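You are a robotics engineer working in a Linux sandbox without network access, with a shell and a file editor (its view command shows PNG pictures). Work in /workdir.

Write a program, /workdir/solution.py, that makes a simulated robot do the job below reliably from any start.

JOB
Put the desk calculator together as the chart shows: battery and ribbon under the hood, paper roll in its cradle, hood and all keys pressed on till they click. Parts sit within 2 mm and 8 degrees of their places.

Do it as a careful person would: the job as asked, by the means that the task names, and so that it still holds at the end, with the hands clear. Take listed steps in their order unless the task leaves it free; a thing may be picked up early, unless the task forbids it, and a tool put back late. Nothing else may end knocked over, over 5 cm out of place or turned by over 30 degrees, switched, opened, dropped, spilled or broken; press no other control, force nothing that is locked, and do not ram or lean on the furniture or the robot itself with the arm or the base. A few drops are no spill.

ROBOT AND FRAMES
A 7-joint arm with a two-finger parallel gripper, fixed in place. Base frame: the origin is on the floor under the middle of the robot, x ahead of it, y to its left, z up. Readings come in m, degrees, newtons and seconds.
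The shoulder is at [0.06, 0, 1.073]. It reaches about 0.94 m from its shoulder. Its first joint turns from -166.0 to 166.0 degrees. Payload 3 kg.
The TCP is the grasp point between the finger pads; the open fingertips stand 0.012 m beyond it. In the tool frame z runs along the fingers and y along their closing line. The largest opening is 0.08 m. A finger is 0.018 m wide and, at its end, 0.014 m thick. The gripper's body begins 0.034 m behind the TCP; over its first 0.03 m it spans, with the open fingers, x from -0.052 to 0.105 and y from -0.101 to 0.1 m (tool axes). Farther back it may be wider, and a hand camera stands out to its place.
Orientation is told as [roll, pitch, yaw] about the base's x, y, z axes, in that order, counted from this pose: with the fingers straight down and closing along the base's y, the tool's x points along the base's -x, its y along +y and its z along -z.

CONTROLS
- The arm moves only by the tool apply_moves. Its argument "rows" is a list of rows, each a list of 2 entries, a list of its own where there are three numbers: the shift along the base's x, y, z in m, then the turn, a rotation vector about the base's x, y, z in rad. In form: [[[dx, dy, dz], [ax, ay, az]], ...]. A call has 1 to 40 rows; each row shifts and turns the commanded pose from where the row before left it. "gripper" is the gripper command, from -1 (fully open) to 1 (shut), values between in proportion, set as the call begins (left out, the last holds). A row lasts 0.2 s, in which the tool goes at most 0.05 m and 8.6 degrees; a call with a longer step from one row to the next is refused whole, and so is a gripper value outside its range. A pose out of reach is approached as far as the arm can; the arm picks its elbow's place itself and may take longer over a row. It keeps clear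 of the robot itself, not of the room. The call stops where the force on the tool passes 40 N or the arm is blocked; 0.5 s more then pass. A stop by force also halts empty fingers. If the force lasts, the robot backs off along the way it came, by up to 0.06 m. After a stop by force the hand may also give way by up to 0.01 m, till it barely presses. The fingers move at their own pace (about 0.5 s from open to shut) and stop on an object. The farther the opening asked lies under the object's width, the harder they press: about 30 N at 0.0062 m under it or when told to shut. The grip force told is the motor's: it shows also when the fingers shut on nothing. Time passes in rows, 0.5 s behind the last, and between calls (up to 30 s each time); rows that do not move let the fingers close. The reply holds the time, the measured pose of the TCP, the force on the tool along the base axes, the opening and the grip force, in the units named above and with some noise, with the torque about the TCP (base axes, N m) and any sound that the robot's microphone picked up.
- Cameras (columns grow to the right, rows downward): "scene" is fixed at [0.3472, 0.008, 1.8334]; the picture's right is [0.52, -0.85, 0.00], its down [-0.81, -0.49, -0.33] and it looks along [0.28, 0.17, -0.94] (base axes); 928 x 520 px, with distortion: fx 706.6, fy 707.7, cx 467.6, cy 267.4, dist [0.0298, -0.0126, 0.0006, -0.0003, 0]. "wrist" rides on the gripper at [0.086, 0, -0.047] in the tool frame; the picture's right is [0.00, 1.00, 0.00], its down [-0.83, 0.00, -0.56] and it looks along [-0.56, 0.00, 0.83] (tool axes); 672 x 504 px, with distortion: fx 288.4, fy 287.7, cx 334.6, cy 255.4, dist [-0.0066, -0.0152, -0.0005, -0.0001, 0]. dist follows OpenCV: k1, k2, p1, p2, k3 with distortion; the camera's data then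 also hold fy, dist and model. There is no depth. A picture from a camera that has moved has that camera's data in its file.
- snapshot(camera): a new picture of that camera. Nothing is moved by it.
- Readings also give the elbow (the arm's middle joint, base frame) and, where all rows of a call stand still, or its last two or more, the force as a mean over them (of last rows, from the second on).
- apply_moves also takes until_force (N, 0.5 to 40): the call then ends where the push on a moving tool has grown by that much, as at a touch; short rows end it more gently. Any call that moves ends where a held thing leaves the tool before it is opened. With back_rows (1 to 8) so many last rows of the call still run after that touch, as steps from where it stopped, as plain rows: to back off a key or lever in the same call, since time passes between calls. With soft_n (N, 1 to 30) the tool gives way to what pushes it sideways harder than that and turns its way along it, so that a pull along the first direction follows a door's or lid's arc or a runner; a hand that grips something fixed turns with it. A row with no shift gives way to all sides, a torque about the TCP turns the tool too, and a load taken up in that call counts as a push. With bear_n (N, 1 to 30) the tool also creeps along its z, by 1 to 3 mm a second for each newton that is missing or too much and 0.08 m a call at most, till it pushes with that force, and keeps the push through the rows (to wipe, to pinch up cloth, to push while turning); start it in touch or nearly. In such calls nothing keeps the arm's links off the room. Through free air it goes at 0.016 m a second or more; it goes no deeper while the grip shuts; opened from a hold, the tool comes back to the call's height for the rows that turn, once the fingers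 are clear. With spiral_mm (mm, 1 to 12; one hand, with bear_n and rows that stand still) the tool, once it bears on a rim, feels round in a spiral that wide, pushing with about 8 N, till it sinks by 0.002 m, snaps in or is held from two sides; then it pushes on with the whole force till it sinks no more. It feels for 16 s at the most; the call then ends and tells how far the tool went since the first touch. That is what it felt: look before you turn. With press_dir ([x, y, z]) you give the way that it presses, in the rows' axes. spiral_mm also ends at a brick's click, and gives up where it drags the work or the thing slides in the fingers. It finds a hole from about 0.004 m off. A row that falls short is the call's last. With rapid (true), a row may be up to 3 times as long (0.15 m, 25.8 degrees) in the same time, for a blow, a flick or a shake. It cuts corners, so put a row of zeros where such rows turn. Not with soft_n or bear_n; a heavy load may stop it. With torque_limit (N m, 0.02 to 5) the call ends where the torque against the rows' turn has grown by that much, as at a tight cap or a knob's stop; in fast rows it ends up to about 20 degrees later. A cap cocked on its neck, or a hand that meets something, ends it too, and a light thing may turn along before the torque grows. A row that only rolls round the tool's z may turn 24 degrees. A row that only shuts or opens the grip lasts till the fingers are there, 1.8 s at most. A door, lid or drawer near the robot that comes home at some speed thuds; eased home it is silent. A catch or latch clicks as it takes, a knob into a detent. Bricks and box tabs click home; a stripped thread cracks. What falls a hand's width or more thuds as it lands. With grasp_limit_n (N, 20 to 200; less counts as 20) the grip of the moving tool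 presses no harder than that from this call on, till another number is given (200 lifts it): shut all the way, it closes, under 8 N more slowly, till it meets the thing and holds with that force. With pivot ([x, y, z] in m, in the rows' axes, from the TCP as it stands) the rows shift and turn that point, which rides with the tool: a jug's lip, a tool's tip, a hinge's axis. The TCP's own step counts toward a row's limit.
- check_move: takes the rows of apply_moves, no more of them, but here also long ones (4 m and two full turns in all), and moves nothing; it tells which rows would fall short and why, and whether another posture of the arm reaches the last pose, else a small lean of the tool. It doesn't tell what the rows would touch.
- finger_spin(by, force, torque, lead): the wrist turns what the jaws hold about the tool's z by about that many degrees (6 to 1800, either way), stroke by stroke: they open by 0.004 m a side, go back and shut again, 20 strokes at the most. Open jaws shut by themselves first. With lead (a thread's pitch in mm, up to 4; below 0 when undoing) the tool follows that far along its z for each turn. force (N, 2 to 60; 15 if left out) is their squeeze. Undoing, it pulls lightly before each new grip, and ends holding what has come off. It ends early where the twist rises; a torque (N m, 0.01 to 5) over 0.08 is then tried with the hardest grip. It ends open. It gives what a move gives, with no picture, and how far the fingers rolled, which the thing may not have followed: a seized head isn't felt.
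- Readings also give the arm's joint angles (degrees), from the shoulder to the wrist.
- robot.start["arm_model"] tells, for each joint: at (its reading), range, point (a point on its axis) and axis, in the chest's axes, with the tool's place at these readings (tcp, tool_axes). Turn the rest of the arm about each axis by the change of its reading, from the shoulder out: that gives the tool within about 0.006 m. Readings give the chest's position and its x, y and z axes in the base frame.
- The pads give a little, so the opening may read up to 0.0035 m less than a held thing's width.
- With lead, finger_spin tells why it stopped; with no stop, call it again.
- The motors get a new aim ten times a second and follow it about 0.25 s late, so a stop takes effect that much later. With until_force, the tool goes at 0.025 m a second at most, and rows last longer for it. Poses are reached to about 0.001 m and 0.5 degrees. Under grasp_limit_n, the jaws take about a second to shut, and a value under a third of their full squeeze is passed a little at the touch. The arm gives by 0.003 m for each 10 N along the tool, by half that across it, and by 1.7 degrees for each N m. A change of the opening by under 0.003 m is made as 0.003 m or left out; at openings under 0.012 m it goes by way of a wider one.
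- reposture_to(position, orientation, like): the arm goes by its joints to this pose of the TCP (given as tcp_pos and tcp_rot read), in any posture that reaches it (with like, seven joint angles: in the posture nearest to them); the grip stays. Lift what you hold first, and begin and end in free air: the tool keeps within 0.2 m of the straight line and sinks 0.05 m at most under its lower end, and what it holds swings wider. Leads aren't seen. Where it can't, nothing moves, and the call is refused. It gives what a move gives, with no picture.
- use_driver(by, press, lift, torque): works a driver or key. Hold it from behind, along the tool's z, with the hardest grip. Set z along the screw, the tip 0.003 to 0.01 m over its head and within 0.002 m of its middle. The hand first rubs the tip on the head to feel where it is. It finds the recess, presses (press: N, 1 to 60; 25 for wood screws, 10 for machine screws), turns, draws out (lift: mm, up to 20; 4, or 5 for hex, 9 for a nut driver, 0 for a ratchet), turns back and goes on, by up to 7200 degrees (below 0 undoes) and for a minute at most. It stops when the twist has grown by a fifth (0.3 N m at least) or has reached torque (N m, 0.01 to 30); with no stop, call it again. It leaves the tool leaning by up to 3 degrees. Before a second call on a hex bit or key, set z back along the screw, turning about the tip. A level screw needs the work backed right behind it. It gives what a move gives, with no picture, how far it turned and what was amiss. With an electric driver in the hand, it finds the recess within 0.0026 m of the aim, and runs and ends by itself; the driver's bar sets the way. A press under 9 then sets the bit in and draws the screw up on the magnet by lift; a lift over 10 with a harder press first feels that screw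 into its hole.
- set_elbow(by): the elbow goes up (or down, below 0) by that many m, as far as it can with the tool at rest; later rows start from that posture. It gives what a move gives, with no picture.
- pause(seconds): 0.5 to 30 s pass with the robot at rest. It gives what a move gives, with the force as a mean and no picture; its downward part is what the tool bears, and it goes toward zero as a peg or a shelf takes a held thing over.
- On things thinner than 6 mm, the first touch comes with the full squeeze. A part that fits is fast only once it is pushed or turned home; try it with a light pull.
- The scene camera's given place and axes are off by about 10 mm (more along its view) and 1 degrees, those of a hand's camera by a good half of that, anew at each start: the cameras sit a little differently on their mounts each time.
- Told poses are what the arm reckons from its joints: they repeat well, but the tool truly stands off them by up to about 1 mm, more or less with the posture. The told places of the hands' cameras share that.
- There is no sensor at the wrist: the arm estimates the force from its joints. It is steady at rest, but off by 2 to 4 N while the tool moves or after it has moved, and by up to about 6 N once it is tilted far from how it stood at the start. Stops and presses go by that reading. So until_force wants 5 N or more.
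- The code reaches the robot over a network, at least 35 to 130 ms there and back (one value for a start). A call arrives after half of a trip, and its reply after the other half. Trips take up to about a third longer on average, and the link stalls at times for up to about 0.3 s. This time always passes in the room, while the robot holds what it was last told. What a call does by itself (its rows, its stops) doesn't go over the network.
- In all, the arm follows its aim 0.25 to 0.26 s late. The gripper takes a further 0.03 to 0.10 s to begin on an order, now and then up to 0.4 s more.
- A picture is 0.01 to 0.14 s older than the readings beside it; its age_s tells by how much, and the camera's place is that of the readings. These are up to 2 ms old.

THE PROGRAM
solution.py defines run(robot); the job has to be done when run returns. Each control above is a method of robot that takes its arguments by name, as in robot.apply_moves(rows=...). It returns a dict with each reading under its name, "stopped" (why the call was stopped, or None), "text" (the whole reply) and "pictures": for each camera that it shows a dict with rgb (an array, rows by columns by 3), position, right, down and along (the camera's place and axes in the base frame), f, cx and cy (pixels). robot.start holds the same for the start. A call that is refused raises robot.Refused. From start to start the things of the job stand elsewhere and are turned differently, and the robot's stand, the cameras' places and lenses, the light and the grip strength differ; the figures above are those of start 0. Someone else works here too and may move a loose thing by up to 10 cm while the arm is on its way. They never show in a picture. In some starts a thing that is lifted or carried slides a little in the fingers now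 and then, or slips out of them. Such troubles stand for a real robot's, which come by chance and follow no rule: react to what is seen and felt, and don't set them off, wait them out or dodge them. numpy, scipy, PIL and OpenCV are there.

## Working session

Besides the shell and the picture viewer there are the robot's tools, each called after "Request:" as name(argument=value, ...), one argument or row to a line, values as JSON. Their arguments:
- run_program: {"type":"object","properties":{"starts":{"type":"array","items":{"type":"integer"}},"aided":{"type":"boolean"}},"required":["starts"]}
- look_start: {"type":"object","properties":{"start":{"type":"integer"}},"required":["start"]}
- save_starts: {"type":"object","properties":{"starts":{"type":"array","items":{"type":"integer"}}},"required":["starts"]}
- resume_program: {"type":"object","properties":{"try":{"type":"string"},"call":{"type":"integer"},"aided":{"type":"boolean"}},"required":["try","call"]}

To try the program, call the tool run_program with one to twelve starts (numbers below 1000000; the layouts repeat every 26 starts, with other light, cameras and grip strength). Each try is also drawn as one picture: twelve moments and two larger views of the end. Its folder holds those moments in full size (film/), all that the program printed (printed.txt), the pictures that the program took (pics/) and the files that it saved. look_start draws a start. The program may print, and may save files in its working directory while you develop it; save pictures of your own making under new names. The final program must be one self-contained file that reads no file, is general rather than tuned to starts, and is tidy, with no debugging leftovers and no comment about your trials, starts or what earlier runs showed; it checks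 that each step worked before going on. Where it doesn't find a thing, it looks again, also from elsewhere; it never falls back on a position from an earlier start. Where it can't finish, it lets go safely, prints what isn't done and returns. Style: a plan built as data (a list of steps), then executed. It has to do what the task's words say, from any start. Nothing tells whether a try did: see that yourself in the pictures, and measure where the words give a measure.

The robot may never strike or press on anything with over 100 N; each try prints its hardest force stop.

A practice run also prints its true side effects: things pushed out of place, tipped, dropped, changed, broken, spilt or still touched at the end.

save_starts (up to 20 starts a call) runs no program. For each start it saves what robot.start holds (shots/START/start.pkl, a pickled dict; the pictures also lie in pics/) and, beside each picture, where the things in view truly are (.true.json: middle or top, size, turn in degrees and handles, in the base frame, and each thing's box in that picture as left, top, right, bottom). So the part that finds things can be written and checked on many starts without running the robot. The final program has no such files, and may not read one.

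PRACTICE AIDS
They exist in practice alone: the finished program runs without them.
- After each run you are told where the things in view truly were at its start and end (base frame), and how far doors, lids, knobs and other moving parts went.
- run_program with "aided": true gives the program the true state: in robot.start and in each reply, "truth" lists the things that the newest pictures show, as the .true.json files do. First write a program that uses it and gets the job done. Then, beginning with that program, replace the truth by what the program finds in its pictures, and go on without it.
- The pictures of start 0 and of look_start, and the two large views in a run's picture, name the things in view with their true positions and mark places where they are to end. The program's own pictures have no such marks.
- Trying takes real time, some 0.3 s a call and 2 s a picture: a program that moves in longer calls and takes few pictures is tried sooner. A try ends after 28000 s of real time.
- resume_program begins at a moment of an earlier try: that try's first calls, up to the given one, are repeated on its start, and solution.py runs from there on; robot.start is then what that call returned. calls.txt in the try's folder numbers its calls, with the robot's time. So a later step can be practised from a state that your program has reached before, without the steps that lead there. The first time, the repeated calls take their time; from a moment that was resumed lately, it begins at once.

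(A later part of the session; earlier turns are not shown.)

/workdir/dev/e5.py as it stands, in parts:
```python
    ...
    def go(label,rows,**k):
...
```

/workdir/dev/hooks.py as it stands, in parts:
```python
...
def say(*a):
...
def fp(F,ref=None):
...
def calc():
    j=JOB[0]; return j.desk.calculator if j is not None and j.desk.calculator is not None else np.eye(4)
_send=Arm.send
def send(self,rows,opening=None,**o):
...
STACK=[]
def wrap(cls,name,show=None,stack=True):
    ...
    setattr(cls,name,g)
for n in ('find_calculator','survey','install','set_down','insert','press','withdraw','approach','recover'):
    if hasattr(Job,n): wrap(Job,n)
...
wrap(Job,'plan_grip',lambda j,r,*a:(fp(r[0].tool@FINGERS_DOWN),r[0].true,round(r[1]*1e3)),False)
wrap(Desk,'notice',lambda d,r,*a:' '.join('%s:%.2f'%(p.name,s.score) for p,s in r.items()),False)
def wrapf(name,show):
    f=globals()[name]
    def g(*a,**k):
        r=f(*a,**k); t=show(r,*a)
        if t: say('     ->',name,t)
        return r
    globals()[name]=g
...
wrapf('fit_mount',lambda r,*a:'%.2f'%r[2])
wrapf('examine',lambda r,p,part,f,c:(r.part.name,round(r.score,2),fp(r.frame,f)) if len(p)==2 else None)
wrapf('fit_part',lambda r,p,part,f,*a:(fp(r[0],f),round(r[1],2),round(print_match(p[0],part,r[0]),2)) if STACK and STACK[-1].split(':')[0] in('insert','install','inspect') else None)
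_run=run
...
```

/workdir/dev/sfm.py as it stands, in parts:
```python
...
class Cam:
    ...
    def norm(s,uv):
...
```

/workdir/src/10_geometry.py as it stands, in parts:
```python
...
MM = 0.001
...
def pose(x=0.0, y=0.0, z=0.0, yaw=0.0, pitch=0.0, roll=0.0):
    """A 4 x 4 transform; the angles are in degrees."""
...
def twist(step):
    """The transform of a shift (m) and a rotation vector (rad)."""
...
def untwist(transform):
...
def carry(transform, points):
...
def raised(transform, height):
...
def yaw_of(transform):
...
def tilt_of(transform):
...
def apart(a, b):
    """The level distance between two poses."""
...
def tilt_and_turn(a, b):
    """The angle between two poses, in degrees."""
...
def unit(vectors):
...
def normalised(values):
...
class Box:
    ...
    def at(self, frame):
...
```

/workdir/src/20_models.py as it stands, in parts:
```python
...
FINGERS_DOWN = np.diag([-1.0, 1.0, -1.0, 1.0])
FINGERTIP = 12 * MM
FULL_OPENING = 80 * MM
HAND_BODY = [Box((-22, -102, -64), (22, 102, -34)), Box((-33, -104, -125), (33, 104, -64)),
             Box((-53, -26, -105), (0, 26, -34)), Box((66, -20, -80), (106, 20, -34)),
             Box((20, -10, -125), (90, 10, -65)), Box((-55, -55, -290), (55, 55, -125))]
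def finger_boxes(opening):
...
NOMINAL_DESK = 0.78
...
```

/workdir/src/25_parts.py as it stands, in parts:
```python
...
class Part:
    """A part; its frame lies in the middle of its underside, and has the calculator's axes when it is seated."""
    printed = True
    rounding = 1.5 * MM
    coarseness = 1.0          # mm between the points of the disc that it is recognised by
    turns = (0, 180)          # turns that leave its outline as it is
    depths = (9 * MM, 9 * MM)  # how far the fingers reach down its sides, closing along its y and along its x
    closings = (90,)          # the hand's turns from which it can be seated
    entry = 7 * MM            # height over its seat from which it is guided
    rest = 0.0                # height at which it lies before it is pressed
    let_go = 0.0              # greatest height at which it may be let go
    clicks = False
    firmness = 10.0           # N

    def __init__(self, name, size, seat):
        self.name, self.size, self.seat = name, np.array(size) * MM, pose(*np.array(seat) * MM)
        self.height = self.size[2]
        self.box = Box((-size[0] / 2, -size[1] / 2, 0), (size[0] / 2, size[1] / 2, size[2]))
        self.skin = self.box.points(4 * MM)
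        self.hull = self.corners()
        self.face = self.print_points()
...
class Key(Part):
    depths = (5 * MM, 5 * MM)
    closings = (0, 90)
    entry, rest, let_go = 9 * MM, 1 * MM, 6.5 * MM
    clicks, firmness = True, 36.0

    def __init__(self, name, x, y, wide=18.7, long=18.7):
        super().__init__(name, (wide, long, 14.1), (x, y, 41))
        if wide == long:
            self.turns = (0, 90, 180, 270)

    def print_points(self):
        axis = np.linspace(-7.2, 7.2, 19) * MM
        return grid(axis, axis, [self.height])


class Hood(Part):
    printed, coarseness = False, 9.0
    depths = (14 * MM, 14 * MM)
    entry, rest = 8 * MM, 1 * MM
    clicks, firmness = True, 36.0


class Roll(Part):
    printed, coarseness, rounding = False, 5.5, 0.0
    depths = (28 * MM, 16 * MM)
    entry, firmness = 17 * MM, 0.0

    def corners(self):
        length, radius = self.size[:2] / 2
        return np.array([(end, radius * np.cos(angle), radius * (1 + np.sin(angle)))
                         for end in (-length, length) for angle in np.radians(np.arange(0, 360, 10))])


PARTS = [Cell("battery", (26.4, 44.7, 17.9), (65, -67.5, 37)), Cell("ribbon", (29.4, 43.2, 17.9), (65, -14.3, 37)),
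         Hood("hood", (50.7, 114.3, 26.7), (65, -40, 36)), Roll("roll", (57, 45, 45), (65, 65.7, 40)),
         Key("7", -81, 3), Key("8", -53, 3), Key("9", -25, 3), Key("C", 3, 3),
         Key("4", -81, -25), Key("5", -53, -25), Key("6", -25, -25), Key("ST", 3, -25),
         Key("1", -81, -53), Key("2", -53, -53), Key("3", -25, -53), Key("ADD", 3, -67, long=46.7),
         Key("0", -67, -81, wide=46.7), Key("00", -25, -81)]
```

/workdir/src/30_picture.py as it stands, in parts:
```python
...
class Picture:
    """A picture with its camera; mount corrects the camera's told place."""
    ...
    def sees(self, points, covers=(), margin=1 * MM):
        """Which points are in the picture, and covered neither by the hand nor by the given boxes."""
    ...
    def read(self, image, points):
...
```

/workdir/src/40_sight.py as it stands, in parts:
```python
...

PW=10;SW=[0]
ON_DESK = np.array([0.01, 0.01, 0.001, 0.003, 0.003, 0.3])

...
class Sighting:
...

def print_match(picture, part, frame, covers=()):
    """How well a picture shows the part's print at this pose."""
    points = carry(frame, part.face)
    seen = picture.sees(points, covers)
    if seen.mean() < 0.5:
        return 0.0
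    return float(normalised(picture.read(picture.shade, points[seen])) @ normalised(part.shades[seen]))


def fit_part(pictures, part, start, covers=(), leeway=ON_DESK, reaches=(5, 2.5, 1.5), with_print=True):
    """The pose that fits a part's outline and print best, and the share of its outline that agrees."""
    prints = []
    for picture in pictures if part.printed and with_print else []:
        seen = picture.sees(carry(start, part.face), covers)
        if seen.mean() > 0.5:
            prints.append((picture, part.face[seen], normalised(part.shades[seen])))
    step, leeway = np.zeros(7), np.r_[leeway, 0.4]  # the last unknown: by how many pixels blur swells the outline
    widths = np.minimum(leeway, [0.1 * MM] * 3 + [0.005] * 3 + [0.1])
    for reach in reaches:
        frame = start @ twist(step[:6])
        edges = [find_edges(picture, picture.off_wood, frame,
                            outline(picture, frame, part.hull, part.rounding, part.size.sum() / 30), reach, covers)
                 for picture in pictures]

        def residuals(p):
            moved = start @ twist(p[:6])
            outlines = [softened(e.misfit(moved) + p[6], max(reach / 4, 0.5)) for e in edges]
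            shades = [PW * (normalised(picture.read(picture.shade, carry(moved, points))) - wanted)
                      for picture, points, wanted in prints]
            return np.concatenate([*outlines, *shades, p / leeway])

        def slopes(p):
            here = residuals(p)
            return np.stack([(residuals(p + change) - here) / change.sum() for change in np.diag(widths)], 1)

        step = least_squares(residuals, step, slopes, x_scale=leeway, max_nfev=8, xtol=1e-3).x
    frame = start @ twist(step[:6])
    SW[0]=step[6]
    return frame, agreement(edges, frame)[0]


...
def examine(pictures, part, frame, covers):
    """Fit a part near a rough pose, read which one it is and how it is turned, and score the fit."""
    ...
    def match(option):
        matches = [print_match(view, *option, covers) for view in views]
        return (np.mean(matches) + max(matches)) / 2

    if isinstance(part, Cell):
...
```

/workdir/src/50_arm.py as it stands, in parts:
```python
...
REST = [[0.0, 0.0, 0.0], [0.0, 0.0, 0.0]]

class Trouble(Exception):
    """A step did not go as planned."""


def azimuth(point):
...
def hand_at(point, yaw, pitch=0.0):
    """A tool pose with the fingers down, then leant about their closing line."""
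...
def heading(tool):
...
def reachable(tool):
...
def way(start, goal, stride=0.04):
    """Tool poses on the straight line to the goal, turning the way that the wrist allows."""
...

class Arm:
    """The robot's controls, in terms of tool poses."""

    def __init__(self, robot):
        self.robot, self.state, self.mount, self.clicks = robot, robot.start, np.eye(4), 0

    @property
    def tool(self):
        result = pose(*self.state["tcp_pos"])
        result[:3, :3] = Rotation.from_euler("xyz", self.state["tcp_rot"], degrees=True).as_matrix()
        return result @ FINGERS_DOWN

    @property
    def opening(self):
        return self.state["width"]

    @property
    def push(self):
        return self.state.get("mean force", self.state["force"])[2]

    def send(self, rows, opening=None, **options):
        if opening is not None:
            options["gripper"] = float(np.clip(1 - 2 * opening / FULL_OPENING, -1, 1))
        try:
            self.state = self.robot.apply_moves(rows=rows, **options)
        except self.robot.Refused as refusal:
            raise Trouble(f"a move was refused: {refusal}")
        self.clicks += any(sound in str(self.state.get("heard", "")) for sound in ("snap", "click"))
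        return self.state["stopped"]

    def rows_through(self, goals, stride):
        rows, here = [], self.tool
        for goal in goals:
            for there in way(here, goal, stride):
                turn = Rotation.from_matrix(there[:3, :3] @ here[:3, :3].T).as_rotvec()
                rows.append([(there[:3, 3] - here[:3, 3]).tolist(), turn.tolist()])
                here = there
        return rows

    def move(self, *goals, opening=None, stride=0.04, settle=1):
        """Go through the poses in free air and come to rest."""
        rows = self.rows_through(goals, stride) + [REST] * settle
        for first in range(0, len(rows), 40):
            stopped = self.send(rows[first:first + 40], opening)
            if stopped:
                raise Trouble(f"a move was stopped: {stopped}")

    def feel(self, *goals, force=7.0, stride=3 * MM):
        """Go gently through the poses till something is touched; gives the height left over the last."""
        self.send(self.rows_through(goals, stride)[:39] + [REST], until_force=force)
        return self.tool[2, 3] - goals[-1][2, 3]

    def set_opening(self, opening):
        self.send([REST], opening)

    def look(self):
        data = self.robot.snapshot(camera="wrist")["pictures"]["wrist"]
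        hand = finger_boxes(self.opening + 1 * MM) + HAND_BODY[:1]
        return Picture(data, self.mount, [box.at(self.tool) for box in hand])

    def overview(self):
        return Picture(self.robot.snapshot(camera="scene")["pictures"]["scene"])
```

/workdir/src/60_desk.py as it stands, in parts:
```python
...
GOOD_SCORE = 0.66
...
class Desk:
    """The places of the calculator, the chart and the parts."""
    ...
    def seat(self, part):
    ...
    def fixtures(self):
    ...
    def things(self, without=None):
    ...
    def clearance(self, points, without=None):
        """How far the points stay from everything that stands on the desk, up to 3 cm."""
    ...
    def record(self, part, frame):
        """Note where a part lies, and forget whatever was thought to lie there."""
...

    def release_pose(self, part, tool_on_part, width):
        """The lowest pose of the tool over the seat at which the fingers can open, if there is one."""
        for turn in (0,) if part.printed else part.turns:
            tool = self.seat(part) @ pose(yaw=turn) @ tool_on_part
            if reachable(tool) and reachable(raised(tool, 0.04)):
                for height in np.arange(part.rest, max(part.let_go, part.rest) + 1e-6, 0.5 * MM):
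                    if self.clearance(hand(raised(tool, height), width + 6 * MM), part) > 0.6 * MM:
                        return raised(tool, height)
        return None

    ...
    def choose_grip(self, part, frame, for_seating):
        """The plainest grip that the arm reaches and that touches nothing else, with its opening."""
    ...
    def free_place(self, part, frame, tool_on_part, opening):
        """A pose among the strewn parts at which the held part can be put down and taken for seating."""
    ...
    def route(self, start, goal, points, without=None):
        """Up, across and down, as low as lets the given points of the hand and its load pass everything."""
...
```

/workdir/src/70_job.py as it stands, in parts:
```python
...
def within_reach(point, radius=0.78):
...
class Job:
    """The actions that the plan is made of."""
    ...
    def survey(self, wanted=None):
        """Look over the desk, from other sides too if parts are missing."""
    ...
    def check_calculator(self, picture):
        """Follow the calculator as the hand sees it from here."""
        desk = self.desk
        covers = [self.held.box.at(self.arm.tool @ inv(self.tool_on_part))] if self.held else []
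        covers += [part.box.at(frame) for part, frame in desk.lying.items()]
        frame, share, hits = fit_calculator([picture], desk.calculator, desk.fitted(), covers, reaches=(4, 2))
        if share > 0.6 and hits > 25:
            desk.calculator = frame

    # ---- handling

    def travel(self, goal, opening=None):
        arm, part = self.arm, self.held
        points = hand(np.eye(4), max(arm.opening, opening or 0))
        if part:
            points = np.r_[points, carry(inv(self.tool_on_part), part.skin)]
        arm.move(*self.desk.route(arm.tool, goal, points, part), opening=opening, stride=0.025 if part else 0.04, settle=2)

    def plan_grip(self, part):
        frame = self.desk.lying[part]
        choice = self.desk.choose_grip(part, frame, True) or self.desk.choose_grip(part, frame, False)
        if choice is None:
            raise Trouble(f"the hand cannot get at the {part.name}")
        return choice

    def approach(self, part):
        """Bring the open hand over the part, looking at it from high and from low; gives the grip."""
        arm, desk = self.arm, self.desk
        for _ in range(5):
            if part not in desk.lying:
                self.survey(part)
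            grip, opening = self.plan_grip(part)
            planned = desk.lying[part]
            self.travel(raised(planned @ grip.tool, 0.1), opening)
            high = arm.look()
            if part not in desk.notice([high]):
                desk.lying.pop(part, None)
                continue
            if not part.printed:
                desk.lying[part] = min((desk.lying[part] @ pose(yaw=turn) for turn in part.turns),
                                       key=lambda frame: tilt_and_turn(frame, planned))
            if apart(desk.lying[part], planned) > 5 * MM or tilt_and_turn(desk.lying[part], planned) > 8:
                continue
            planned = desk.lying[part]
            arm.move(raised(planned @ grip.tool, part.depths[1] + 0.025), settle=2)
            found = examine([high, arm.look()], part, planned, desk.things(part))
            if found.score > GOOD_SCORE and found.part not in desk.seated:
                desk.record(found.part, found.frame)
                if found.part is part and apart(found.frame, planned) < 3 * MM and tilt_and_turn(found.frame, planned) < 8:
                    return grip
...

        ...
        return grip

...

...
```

View /tmp/a.png

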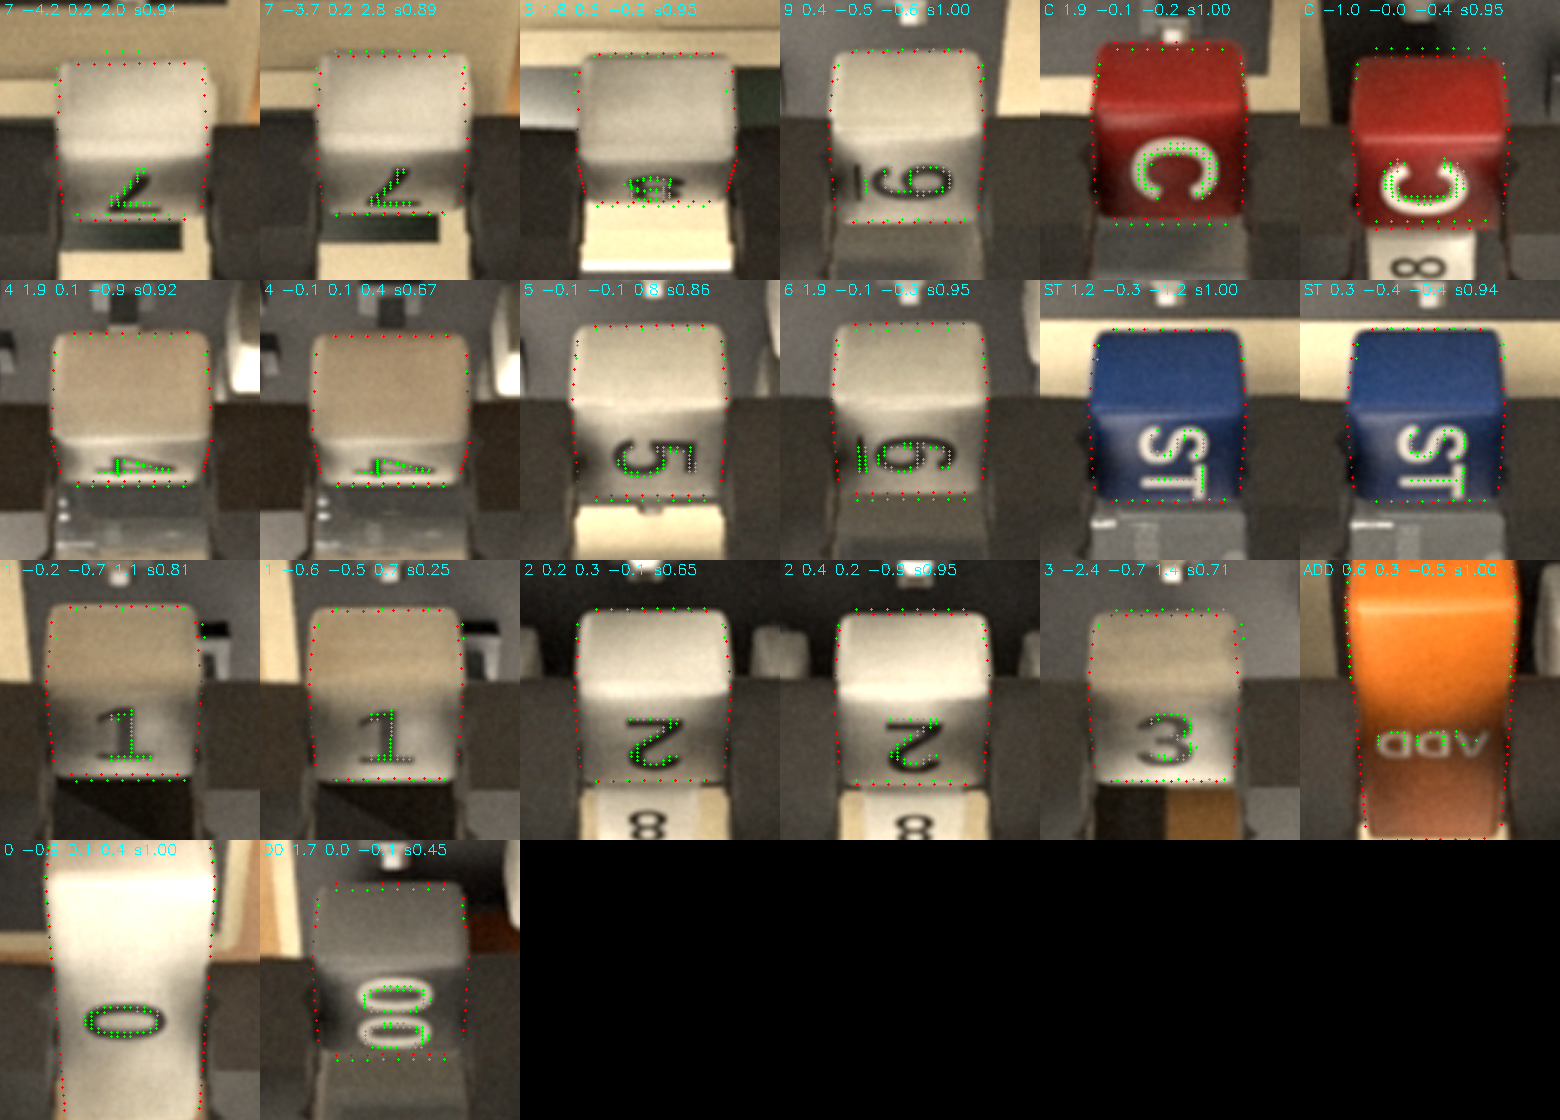

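```bash
cd /workdir; python3 - <<'E'
import re,numpy as np
p='src/25_parts.py'; s=open(p).read()
off={'C':(.3,-.3),'5':(-.3,-.3),'1':(.1,-.3),'3':(-.2,0),'ADD':(-.2,.5),'0':(.2,-.4),'00':(0,0),'ST':(-.1,-.1),'6':(.2,-.2),'2':(.1,.2),'4':(-.2,-.1),'9':(0,-.1),'7':(0,-.1)}
out=[]
for line in s.split('\n'):
    m=re.match(r'    "(\w+)": \[\((.*?), "(.*)"\)\],$',line)
    if m and m.group(1) in off:
        d=off[m.group(1)]
        t=re.sub(r'(-?[\d.]+),(-?[\d.]+)',lambda q:'%g,%g'%(round(float(q.group(1))+d[0],1)+0,round(float(q.group(2))+d[1],1)+0),m.group(3))
        line='    "%s": [(%s, "%s")],'%(m.group(1),m.group(2),t)
    out.append(line)
s='\n'.join(out)
s=s.replace('(65, -67.5, 37)','(65, -66.7, 36.2)').replace('(65, -14.3, 37)','(65, -13, 36.2)').replace('(65, 65.7, 40)','(65, 66, 39.5)')
s=s.replace("    entry = 7 * MM ","    entry = 8 * MM ").replace("    let_go = 0.0 ","    let_go = 2 * MM")
s=s.replace("    clicks = False\n","    play = 1.5 * MM           # how far it may slide in the fingers and still be seated\n    clicks = False\n")
s=s.replace("entry, rest, let_go = 9 * MM, 1 * MM, 6.5 * MM","entry, rest, let_go, play = 9 * MM, 1 * MM, 7 * MM, 1.3 * MM")
s=s.replace("    entry, rest = 8 * MM, 1 * MM\n","    rest, let_go = 1 * MM, 4 * MM\n").replace("    entry, firmness = 17 * MM, 0.0\n","    entry, let_go, play, firmness = 17 * MM, 4 * MM, 3 * MM, 0.0\n")
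open(p,'w').write(s)

p='src/40_sight.py'; s=open(p).read()
s=s.replace("PW=10;SW=[0]\n","").replace("    SW[0]=step[6]\n","")
old=s[s.index('def print_match('):s.index('def fit_part(')]
s=s.replace(old,'''class Print:
    """A part's print as one picture should show it, apart from the uneven light on its face."""

    def __init__(self, picture, part, frame, covers):
        seen = picture.sees(carry(frame, part.face), covers)
        self.picture, self.points, self.visible = picture, part.face[seen], seen.mean() > 0.5
        if self.visible:
            x, y = self.points[:, :2].T / MM
            self.light = np.linalg.qr(np.c_[np.ones(len(x)), x, y, x * x, x * y, y * y])[0]
            self.wanted = self.evened(part.shades[seen])

    def evened(self, shades):
        return unit(shades - self.light @ (shades @ self.light))

    def shown(self, frame):
        return self.evened(self.picture.read(self.picture.shade, carry(frame, self.points)))


def print_match(pictures, part, frame, covers=()):
    """How well the pictures show the part's print at this pose; glare in one of them counts for little."""
    prints = [Print(picture, part, frame, covers) for picture in pictures]
    matches = [own.shown(frame) @ own.wanted for own in prints if own.visible] or [0.0]
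    return (np.mean(matches) + max(matches)) / 2


''')
s=s.replace('''    prints = []
    for picture in pictures if part.printed and with_print else []:
        seen = picture.sees(carry(start, part.face), covers)
        if seen.mean() > 0.5:
            prints.append((picture, part.face[seen], normalised(part.shades[seen])))
''','''    prints = [Print(picture, part, start, covers) for picture in pictures if part.printed and with_print]
''')
s=s.replace('''            shades = [PW * (normalised(picture.read(picture.shade, carry(moved, points))) - wanted)
                      for picture, points, wanted in prints]
''','''            shades = [8 * (own.shown(moved) - own.wanted) for own in prints if own.visible]
''')
s=s.replace('''        matches = [print_match(view, *option, covers) for view in views]
        return (np.mean(matches) + max(matches)) / 2
''','''        return print_match(views, *option, covers)
''')
s=s.replace("ON_DESK = np.array([0.01, 0.01, 0.001, 0.003, 0.003, 0.3])","ON_DESK = np.array([0.01, 0.01, 0.0005, 0.003, 0.003, 0.3])")
open(p,'w').write(s)

p='src/50_arm.py'; s=open(p).read()
s=s.replace('''class Trouble(Exception):
    """A step did not go as planned."""
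''','''class Trouble(Exception):
    """A step did not go as planned."""
''')
s=s[:s.index('class Arm:')]+'''class Arm:
    """The robot's controls, in terms of tool poses; aim is the pose that the robot was last told."""

    def __init__(self, robot):
        self.robot, self.state, self.mount, self.clicks = robot, robot.start, np.eye(4), 0
        self.aim = self.tool

    @property
    def tool(self):
        result = pose(*self.state["tcp_pos"])
        result[:3, :3] = Rotation.from_euler("xyz", self.state["tcp_rot"], degrees=True).as_matrix()
        return result @ FINGERS_DOWN

    @property
    def opening(self):
        return self.state["width"]

    @property
    def push(self):
        return self.state.get("mean force", self.state["force"])[2]

    def follow(self, path, opening=None, **options):
        """One call of the robot, with a row for each pose; gives why it was stopped, if it was."""
        rows = [[(there[:3, 3] - here[:3, 3]).tolist(), Rotation.from_matrix(there[:3, :3] @ here[:3, :3].T).as_rotvec().tolist()]
                if there is not here else REST for here, there in zip([self.aim, *path], path)]
        if opening is not None:
            options["gripper"] = float(np.clip(1 - 2 * opening / FULL_OPENING, -1, 1))
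        try:
            self.state = self.robot.apply_moves(rows=rows, **options)
        except self.robot.Refused as refusal:
            raise Trouble(f"a move was refused: {refusal}")
        self.clicks += any(sound in str(self.state.get("heard", "")) for sound in ("snap", "click"))
        stopped = self.state["stopped"]
        if not stopped:
            self.aim = path[-1]
        elif "row's line" in stopped:
            nearest = min(path, key=lambda there: np.linalg.norm(there[:3, 3] - self.tool[:3, 3]))
            self.aim = raised(nearest, self.tool[2, 3] - nearest[2, 3])
        else:
            self.aim = self.tool
        return stopped

    def path(self, goals, stride):
        poses = [self.aim]
        for goal in goals:
            if np.abs(goal - poses[-1]).max() > 1e-5:
                poses += way(poses[-1], goal, stride)
        return poses[1:] or poses

    def move(self, *goals, opening=None, stride=0.04, settle=1):
        """Go through the poses in free air and come to rest."""
        path = self.path(goals, stride)
        path += path[-1:] * settle
        for first in range(0, len(path), 40):
            stopped = self.follow(path[first:first + 40], opening)
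            if stopped:
                raise Trouble(f"a move was stopped: {stopped}")
        error = untwist(inv(self.aim) @ self.tool)
        if np.linalg.norm(error[:3]) > 4 * MM:
            self.aim = self.tool
            raise Trouble("the arm fell short of a pose")
        self.aim = self.aim @ twist(0.2 * error)

    def feel(self, goal, force=7.0, stride=3 * MM):
        """Go gently to the pose, or till something is touched; gives the height that is left."""
        path = self.path([goal], stride)[:39]
        self.follow(path + path[-1:], until_force=force)
        return self.tool[2, 3] - goal[2, 3]

    def bear_down(self, depth):
        path = self.path([raised(self.aim, -depth)], 1.1 * MM)
        return self.follow(path + path[-1:] * 2)

    def set_opening(self, opening):
        self.follow([self.aim], opening)

    def look(self):
        data = self.robot.snapshot(camera="wrist")["pictures"]["wrist"]
        hand = finger_boxes(self.opening + 1 * MM) + HAND_BODY[:1]
        return Picture(data, self.mount, [box.at(self.tool) for box in hand])

    def overview(self):
        return Picture(self.robot.snapshot(camera="scene")["pictures"]["scene"])
'''
open(p,'w').write(s)

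p='src/70_job.py'; s=open(p).read()
s=s[:s.index('    # ---- handling')]+'''    # ---- handling

    def travel(self, goal, opening=None):
        arm, part = self.arm, self.held
        points = hand(np.eye(4), max(arm.opening, opening or 0))
        if part:
            points = np.r_[points, carry(inv(self.tool_on_part), part.skin)]
        arm.move(*self.desk.route(arm.aim, goal, points, part), opening=opening, stride=0.025 if part else 0.045, settle=2)

    def rise(self, height):
        self.arm.move(raised(self.arm.aim, height))

    def find(self, part):
        """Look for a part round the place where it was last, then all over the desk."""
        desk = self.desk
        last = desk.lying.pop(part, None)
        for turn, ahead in ((0, 0.0), (170, 0.0), (85, 0.03)) if last is not None else ():
            point = within_reach(np.r_[last[:2, 3], desk.level + 0.18])
            self.travel(hand_at(point, azimuth(point) + turn), FULL_OPENING)
            if part in desk.notice([self.arm.look()]):
                return
        self.survey(part)

    def plan_grip(self, part):
        frame = self.desk.lying[part]
        choice = self.desk.choose_grip(part, frame, True) or self.desk.choose_grip(part, frame, False)
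        if choice is None:
            raise Trouble(f"the hand cannot get at the {part.name}")
        return choice

    def lookout(self, tool, opening):
        """A pose over the tool's from which the camera looks nearly straight down on what it is to grip."""
        for ahead in (0.06, 0.03):
            above = pose(*-ahead * unit(tool[:2, 0]), 0.1) @ tool
            if reachable(above) and self.desk.clearance(hand(above, opening)) > 0.02 and tilt_of(tool @ FINGERS_DOWN) < 25:
                return above
        return raised(tool, 0.1)

    def approach(self, part):
        """Bring the open hand over the part, looking at it from high and from low; gives the grip."""
        arm, desk = self.arm, self.desk
        for _ in range(6):
            if part not in desk.lying:
                self.find(part)
            grip, opening = self.plan_grip(part)
            planned = desk.lying[part]
            self.travel(self.lookout(planned @ grip.tool, opening), opening)
            high = arm.look()
            if part not in desk.notice([high]):
                self.find(part)
            elif desk.settle(part, planned, 5 * MM):
                planned = desk.lying[part]
                self.travel(raised(planned @ grip.tool, part.depths[1] + 0.025))
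                low = arm.look()
                found = examine([high, low], part, planned, desk.things(part))
                alone = examine([low], part, found.frame, desk.things(part))
                if found.score > GOOD_SCORE and found.part not in desk.seated and apart(alone.frame, found.frame) < 2 * MM:
                    desk.record(found.part, found.frame)
                    if found.part is part and desk.settle(part, planned, 3 * MM):
                        return grip
        raise Trouble(f"the {part.name} could not be made out")

    def pick(self, part):
        arm, desk = self.arm, self.desk
        grip = self.approach(part)
        frame = pose(*desk.lying[part][:3, 3], yaw_of(desk.lying[part]))
        goal = frame @ grip.tool
        arm.move(raised(goal, part.depths[1] + 0.012), settle=0)
        if arm.feel(goal, stride=4 * MM) > 2 * MM:
            raise Trouble(f"the fingers met something beside the {part.name}")
        arm.set_opening(0)
        if not part.size[:2].min() - 4 * MM < arm.opening < grip.width(part) + 4 * MM:
            arm.set_opening(grip.width(part) + 8 * MM)
            raise Trouble(f"the fingers missed the {part.name}")
        offset = (inv(arm.tool) @ goal)[:3, 3] * [1, 0, 1]
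        self.held, self.tool_on_part, self.origin = part, grip.tool @ pose(*-offset), desk.lying.pop(part)
        return grip

    def set_down(self):
        """Put the held part on a free spot of the desk."""
        arm, desk, part = self.arm, self.desk, self.held
        opening = min(arm.opening + 10 * MM, FULL_OPENING)
        place = desk.free_place(part, self.origin, self.tool_on_part, opening)
        goal = place @ self.tool_on_part
        self.travel(raised(goal, 0.012))
        arm.feel(raised(goal, -0.5 * MM), force=6, stride=2 * MM)
        self.let_go(opening)
        desk.record(part, place)
        self.rise(0.04)

    def let_go(self, opening):
        self.arm.set_opening(opening)
        self.held = None

    def slide(self, picture):
        """How far the held part has slid in the fingers, across the camera's view."""
        part, expected = self.held, self.arm.tool @ inv(self.tool_on_part)
        axes = np.abs(self.tool_on_part[:3, :3])
        leeway = np.r_[axes @ [1 * MM, 0.3 * MM, 3 * MM], axes @ [0.01, 0.1, 0.01]]
        frame, share = fit_part([picture], part, expected, leeway=leeway, reaches=(10, 5, 2))
        rays = unit(carry(expected, part.hull) - picture.eye)
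        moved = carry(frame, part.hull) - carry(expected, part.hull)
        return np.linalg.norm(np.cross(moved, rays), axis=1).mean() if share > 0.6 else 0.0

    def height_over_seat(self):
        return (self.arm.tool @ inv(self.tool_on_part))[2, 3] - self.desk.seat(self.held)[2, 3]

    def insert(self, part):
        """Carry the part over its seat, let the seat guide it in, and let go."""
        arm, desk = self.arm, self.desk
        width = arm.opening + 1 * MM
        goal = desk.release_pose(part, self.tool_on_part, width)
        on_calculator = inv(desk.calculator) @ goal
        lift = part.entry - (goal @ inv(self.tool_on_part))[2, 3] + desk.seat(part)[2, 3]
        self.travel(raised(goal, lift + 0.015))
        picture = arm.look()
        self.check_calculator(picture)
        if self.slide(picture) > part.play:
            raise Trouble(f"the {part.name} slid in the fingers")
        goal = desk.calculator @ on_calculator
        arm.move(raised(goal, lift + 4 * MM), settle=0)
        for _ in range(3):
            if arm.feel(goal, force=8, stride=1.5 * MM) < 1 * MM:
                break
            goal[:2, 3] = arm.tool[:2, 3]
        if self.height_over_seat() > part.let_go:
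            raise Trouble(f"the {part.name} does not go in")
        self.let_go(width + 6 * MM)

    def press(self, part):
        """Push on the part with the shut fingers, till it clicks if it is one that does."""
        arm, clicks = self.arm, self.arm.clicks
        home = hand_at(raised(self.desk.seat(part), part.height + FINGERTIP)[:3, 3], heading(arm.aim))
        arm.move(raised(arm.aim, max(part.depths) + 7 * MM), raised(home, part.let_go + 4 * MM), settle=0)
        arm.set_opening(0)
        arm.feel(raised(home, -2 * MM), force=6, stride=2 * MM)
        for _ in range(8):
            if arm.clicks > clicks or arm.push > part.firmness - 3:
                break
            arm.bear_down(np.clip((part.firmness - arm.push) / 3, 1, 3) * MM)
        left = arm.tool[2, 3] - home[2, 3]
        if left > 2 * MM or part.clicks and arm.clicks == clicks:
            raise Trouble(f"the {part.name} did not go home")

    def inspect(self, part):
        desk = self.desk
        self.arm.move(raised(self.arm.aim, 0.055), settle=2)
        picture = self.arm.look()
        leeway = np.array([0.005, 0.005, 0.0005, 0.02, 0.02, 0.1])
        return fit_part([picture], part, desk.seat(part), desk.fixtures(), leeway)

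    def install(self, part):
        for _ in range(3):
            grip = self.pick(part)
            if grip.true and self.desk.release_pose(part, self.tool_on_part, self.arm.opening + 1 * MM) is not None:
                break
            self.set_down()
        else:
            raise Trouble(f"no grip was found from which the {part.name} can be seated")
        self.insert(part)
        if part.firmness:
            self.press(part)
        self.inspect(part)
        self.desk.seated.append(part)

    def recover(self):
        """Get clear after trouble, with nothing in the hand."""
        arm, desk = self.arm, self.desk
        if self.held and arm.opening < 5 * MM:
            desk.lying[self.held] = pose(*arm.tool[:2, 3], desk.level, yaw_of(self.origin))
            lost, self.held = self.held, None
            self.find(lost)
        else:
            self.rise(0.03)
            if self.held:
                self.set_down()

    def withdraw(self):
        self.arm.move(raised(self.arm.aim, max(0, NOMINAL_DESK + 0.2 - self.arm.aim[2, 3])), opening=FULL_OPENING)


# ---------------------------------------------------------------- the plan


def run(robot):
    job = Job(robot)
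    plan = [(job.find_calculator,), (job.calibrate,), (job.survey,)] + [(job.install, part) for part in PARTS] + [(job.withdraw,)]
    for action, *arguments in plan:
        for attempt in range(3):
            try:
                if attempt:
                    job.recover()
                action(*arguments)
                break
            except Trouble as trouble:
                print(trouble)
        else:
            try:
                job.recover()
            except Trouble as trouble:
                print(trouble)
'''
open(p,'w').write(s)

p='src/60_desk.py'; s=open(p).read()
s=s.replace('''    def release_pose(''','''    def settle(self, part, planned, tolerance):
        """Whether a part still lies as was planned for; one without print is counted the same way round."""
        if not part.printed:
            self.lying[part] = min((self.lying[part] @ pose(yaw=turn) for turn in part.turns),
                                   key=lambda frame: tilt_and_turn(frame, planned))
        return apart(self.lying[part], planned) < tolerance and tilt_and_turn(self.lying[part], planned) < 8

    def release_pose(''')
s=s.replace("np.arange(part.rest, max(part.let_go, part.rest) + 1e-6, 0.5 * MM)","np.arange(part.rest, part.let_go - 0.4 * MM, 0.5 * MM)")
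open(p,'w').write(s)

p='dev/hooks.py'; s=open(p).read()
old=s[s.index('_send=Arm.send'):s.index('def look(')]
s=s.replace(old,'''_send=Arm.follow
def send(self,rows,opening=None,**o):
    r=_send(self,rows,opening,**o); s=self.state; CALLS[0]+=1
    e=(inv(calc())@self.tool-inv(calc())@rows[-1])[:3,3]*1e3
    say('   #%d t%.0f n%d'%(CALLS[0],s['time_s'],len(rows)),'' if opening is None else 'op%.0f'%(opening*1e3),'uf' if o else '',fp(self.tool@FINGERS_DOWN,calc()),'e(%.1f %.1f %.1f)'%tuple(e),'w%.1f'%(s['width']*1e3),'F(%.0f %.0f %.0f)'%tuple(s.get('mean force',s['force'])),s.get('heard',''),'TOUCH' if r and "row's line" in r else r or '')
    return r
Arm.follow=send
''')
s=s.replace("'approach','recover'","'approach','recover','find','inspect'").replace("print_match(p[0],part,r[0])","print_match(p,part,r[0])")
s=s.replace("wrap(Desk,'notice'","wrap(Job,'slide',lambda j,r,*a:'%.2f'%(r*1e3),False)\nwrap(Desk,'notice'")
s=s.replace("if len(p)==2 else None","if STACK[-1][:4]=='appr' and not INN[0] else None").replace("def wrapf(","""INN=[0]
_n=Desk.notice
def notice(self,p):
    INN[0]=1
    try: return _n(self,p)
    finally: INN[0]=0
Desk.notice=notice
def wrapf(""")
open(p,'w').write(s)
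E
python3 dev/t6.py | head -3 | cut -c1-900; ./mk.sh dev/hooks.py
```

```text
6.64568018913269
ribbon 0.91 (0.8 0.5 0.5 0); 0 0.95 [724.38 188.88 780.35 | -0.0 -0.1 -48.1]; 00 0.9 [249.56 468.30 780.89 | -0.1 -0.0 156.0]; 2 0.92 (1.1 0.6 0.5 0); ADD 0.95 (-0.3 1.0 1.0 0); C 0.95 (0.5 -0.6 0.3 0); 3 0.96 (-0.3 -0.5 0.1 0); 8 0.9 (-0.3 -0.6 0.5 1); 5 0.96 (-1.0 -0.3 0.7 0); 1 0.96 (0.4 0.5 -0.2 -0); hood 0.9 [861.36 -43.04 780.48 | -0.0 -0.0 175.2]; 6 0.9 (1.0 0.7 0.5 0); 4 0.94 (-0.9 -0.8 0.5 1); 7 0.93 (1.2 -0.9 1.1 1); roll 0.98 (0.6 1.3 0.9 -180); battery 0.84 (0.3 0.1 -0.5 -0); ST 0.9 (-1.0 -0.4 -0.1 0); 9 0.91 (0.3 -1.1 0.2 1); 
battery ('[0.00 0.00 20.90 | 0.0 0.0 90.0]', np.float64(0.038400000000000004)) 0.19 [65.00 -66.70 57.10 | 0.0 0.0 90.0] 0.077 0.01
```

Request:
run_program(
  starts=[13,0],
  aided=true,
)

```text
start 13: the program ran to its end; ended at 913 s after 540 calls; force stops 0; side effects: none; picture: runs/010_start13/film.png
truly, at the start (base frame, m): desk calculator middle [0.544, 0.247, 0.813], turned -45.0 degrees; block battery middle [0.713, -0.069, 0.789], turned -171.0 degrees; ribbon cassette middle [0.808, 0.044, 0.789], turned 153.0 degrees; calculator paper roll middle [0.334, 0.491, 0.802], turned -174.0 degrees; seven keycap middle [0.369, 0.57, 0.787], turned -106.0 degrees; eight keycap middle [0.793, -0.1, 0.787], turned -31.0 degrees; nine keycap middle [0.433, 0.35, 0.787], turned -54.0 degrees; clear keycap middle [0.48, 0.459, 0.787], turned -110.0 degrees; four keycap middle [0.774, -0.008, 0.787], turned 15.0 degrees; five keycap middle [0.421, 0.431, 0.787], turned 6.0 degrees; six keycap middle [0.711, 0.085, 0.787], turned -173.0 degrees; subtotal keycap middle [0.609, 0.045, 0.787], turned 51.0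 degrees; one keycap middle [0.41, 0.314, 0.787], turned -127.0 degrees; two keycap middle [0.649, 0.096, 0.787], turned -158.0 degrees; three keycap middle [0.364, 0.333, 0.787], turned 31.0 degrees; add keycap middle [0.283, 0.415, 0.787], turned 133.0 degrees
truly, at the end (base frame, m): desk calculator middle [0.545, 0.248, 0.813], turned -45.0 degrees; block battery middle [0.546, 0.155, 0.825], turned -45.0 degrees; ribbon cassette middle [0.582, 0.191, 0.825], turned -45.0 degrees; calculator paper roll middle [0.639, 0.247, 0.842], turned 135.0 degrees; seven keycap middle [0.49, 0.306, 0.828], turned -45.0 degrees; eight keycap middle [0.51, 0.286, 0.828], turned -45.0 degrees; nine keycap middle [0.53, 0.267, 0.828], turned -45.0 degrees; clear keycap middle [0.55, 0.247, 0.828], turned -43.0 degrees; four keycap middle [0.47, 0.286, 0.828], turned -45.0 degrees; five keycap middle [0.49, 0.267, 0.828], turned -44.0 degrees; six keycap middle [0.51, 0.247, 0.828], turned -40.0 degrees; subtotal keycap middle [0.53, 0.227, 0.828], turned -44.0 degrees; one keycap middle [0.451, 0.267, 0.828], turned -45.0 degrees; two keycap middle [0.47, 0.247, 0.828], turned -45.0 degrees; three keycap middle [0.49, 0.227, 0.828], turned -45.0 degrees; add keycap middle [0.5, 0.197, 0.828], turned -45.0 degrees
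the hood could not be made out
the hood could not be made out
the hood could not be made out
the ST does not go in
the 3 does not go in
seated 17 real 1114

start 0: the program ran to its end; ended at 805 s after 510 calls; force stops 0; side effects: none; picture: runs/010_start0/film.png
truly, at the start (base frame, m): desk calculator middle [0.615, 0.247, 0.813], turned -45.0 degrees; block battery middle [0.913, -0.118, 0.789], turned 123.0 degrees; ribbon cassette middle [0.733, 0.138, 0.789], turned -75.0 degrees; calculator paper roll middle [0.365, 0.435, 0.802], turned -60.0 degrees; seven keycap middle [0.417, 0.492, 0.787], turned -141.0 degrees; eight keycap middle [0.742, 0.042, 0.787], turned 135.0 degrees; nine keycap middle [0.414, 0.363, 0.787], turned -60.0 degrees; clear keycap middle [0.492, 0.323, 0.787], turned 44.0 degrees; four keycap middle [0.952, -0.039, 0.787], turned 132.0 degrees; five keycap middle [0.412, 0.302, 0.787], turned -52.0 degrees; six keycap middle [0.8, 0.159, 0.787], turned 169.0 degrees; subtotal keycap middle [0.588, 0.092, 0.787], turned -8.0 degrees; one keycap middle [0.436, 0.534, 0.787], turned 5.0 degrees; two keycap middle [0.937, 0.015, 0.787], turned -134.0 degrees; three keycap middle [0.501, 0.404, 0.787], turned -5.0 degrees; add keycap middle [0.52, 0.447, 0.787], turned -146.0 degrees
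truly, at the end (base frame, m): desk calculator middle [0.615, 0.248, 0.813], turned -45.0 degrees; block battery middle [0.616, 0.154, 0.825], turned -45.0 degrees; ribbon cassette middle [0.652, 0.19, 0.825], turned -45.0 degrees; calculator paper roll middle [0.709, 0.247, 0.842], turned 135.0 degrees; seven keycap middle [0.561, 0.306, 0.828], turned -44.0 degrees; eight keycap middle [0.581, 0.286, 0.828], turned -45.0 degrees; nine keycap middle [0.601, 0.267, 0.828], turned -45.0 degrees; clear keycap middle [0.62, 0.247, 0.828], turned -44.0 degrees; four keycap middle [0.952, -0.039, 0.787], turned 132.0 degrees; five keycap middle [0.561, 0.267, 0.828], turned -45.0 degrees; six keycap middle [0.581, 0.247, 0.828], turned -45.0 degrees; subtotal keycap middle [0.6, 0.227, 0.828], turned -48.0 degrees; one keycap middle [0.521, 0.267, 0.828], turned -45.0 degrees; two keycap middle [0.541, 0.247, 0.828], turned -45.0 degrees; three keycap middle [0.561, 0.227, 0.828], turned -43.0 degrees; add keycap middle [0.571, 0.197, 0.828], turned -45.0 degrees
the fingers met something beside the battery
the hood does not go in
the hood slid in the fingers
the hood could not be made out
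the 8 does not go in
the hand cannot get at the 4
the hand cannot get at the 4
the hand cannot get at the 4
the 1 slid in the fingers
seated 16 real 983
```

```bash
cd /workdir; ls runs; awk '/install:hood/{p=1} /install:roll/{p=0} p' runs/010_start13/dev.txt | grep -v look | cut -c1-150 | head -60
```

```text
002_start1
004_start9
005_start9
006_start9
007_start13
007_start9
008_start9
009_start9
010_start0
010_start13
 install:hood real 214
  pick:hood real 214
   approach:hood real 214
     -> plan_grip ('[-0.87 0.00 24.62 | -10.0 0.0 90.0]', False, 65)
   #109 t176 n11 op65  [388.56 64.45 125.49 | -10.0 -0.3 129.9] e(0.2 -0.3 0.0) w65.2 F(1 -1 -0)  
     -> notice 4:0.81 6:0.88
    find:hood real 219
   #111 t181 n16 op80  [410.91 4.93 180.72 | 0.0 -0.2 41.6] e(0.4 0.7 0.0) w80.0 F(-0 -2 0)  
     -> notice 8:0.83 hood:0.96 4:0.97
     -> plan_grip ('[0.87 -0.00 24.62 | 10.0 0.0 90.0]', False, 65)
   #113 t186 n17 op65  [466.95 -28.11 125.02 | 10.1 -0.2 -50.1] e(0.7 -0.3 -0.5) w64.8 F(0 -1 -1)  
     -> notice 8:0.92 4:0.95
    find:hood real 230
   #115 t191 n17 op80  [411.76 3.24 180.82 | -0.3 -0.2 41.6] e(0.5 -0.2 0.1) w80.0 F(-1 -0 0)  
     -> notice 8:0.84 hood:0.98 4:0.96
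     -> plan_grip ('[0.87 -0.00 24.62 | 10.0 0.0 90.0]', False, 65)
   #117 t196 n17 op65  [466.67 -27.55 125.62 | 9.9 -0.1 -50.0] e(0.7 0.6 0.0) w64.8 F(-1 -2 0)  
     -> notice 8:0.88 4:0.96
    find:hood real 241
   #119 t201 n17 op80  [411.83 3.59 180.82 | -0.2 -0.3 41.8] e(0.6 0.2 0.1) w80.0 F(0 -1 -1)  
     -> notice 8:0.82 hood:0.96 4:0.97
     -> plan_grip ('[0.87 -0.00 24.62 | 10.0 0.0 90.0]', False, 65)
   #121 t206 n17 op65  [467.24 -27.55 125.12 | 10.3 -0.1 -50.1] e(1.1 0.4 -0.4) w64.8 F(1 -1 0)  
     -> notice 8:0.87 4:0.94
    find:hood real 252
   #123 t210 n17 op80  [411.55 3.45 180.82 | -0.1 -0.1 41.9] e(0.3 0.1 0.1) w80.0 F(-0 -3 -0)  
     -> notice 8:0.78 hood:1.00 4:0.98
     -> plan_grip ('[0.87 -0.00 24.62 | 10.0 0.0 90.0]', False, 65)
   #125 t215 n17 op65  [466.74 -27.90 125.62 | 10.1 -0.1 -50.1] e(0.4 0.1 0.0) w64.8 F(0 -2 -1)  
     -> notice 8:0.87 4:0.95
    find:hood real 262
   #127 t220 n17 op80  [411.83 3.73 180.52 | -0.1 -0.1 41.7] e(0.5 0.4 -0.2) w80.0 F(-0 -2 -1)  
     -> notice 8:0.79 hood:0.94 4:0.98
     -> plan_grip ('[0.87 -0.00 24.62 | 10.0 0.0 90.0]', False, 65)
   #129 t225 n17 op65  [467.45 -28.47 125.82 | 10.2 -0.2 -50.0] e(1.4 -0.3 0.3) w64.8 F(1 -1 1)  
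     -> notice 8:0.88 4:0.95
    find:hood real 273
   #131 t230 n17 op80  [411.90 3.52 180.82 | 0.0 -0.3 41.7] e(0.6 0.1 0.1) w80.0 F(-1 -1 -1)  
     -> notice 8:0.79 hood:0.98 4:0.98
     TROUBLE approach:hood the hood could not be made out
     TROUBLE pick:hood the hood could not be made out
     TROUBLE install:hood the hood could not be made out
 recover real 278
   #133 t231 n2   [411.49 3.30 211.12 | 0.1 -0.3 41.6] e(0.2 -0.1 0.4) w80.0 F(-1 -1 1)  
 install:hood real 279
  pick:hood real 279
   approach:hood real 279
     -> plan_grip ('[0.87 -0.00 24.62 | 10.0 0.0 90.0]', False, 65)
   #134 t235 n17 op65  [466.88 -27.90 125.52 | 10.0 0.1 -50.0] e(0.9 0.2 0.0) w64.8 F(1 -2 -1)  
     -> notice 8:0.90 4:0.95
    find:hood real 284
   #136 t240 n17 op80  [411.55 3.45 180.62 | 0.1 0.1 42.0] e(0.3 0.0 -0.1) w80.0 F(0 -2 -0)  
     -> notice hood:0.96 4:0.98 8:0.84
     -> plan_grip ('[0.87 -0.00 24.62 | 10.0 0.0 90.0]', False, 65)
   #138 t245 n17 op65  [467.17 -28.33 125.52 | 10.1 0.0 -50.1] e(1.1 -0.3 -0.0) w64.8 F(0 -2 0)  
     -> notice 4:0.95 8:0.90
    find:hood real 295
   #140 t250 n17 op80  [412.04 3.52 180.62 | -0.2 0.1 41.9] e(0.8 0.1 -0.1) w80.0 F(0 -2 -1)  
     -> notice hood:0.96 8:0.79 4:0.97
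     -> plan_grip ('[0.87 -0.00 24.62 | 10.0 0.0 90.0]', False, 65)
```

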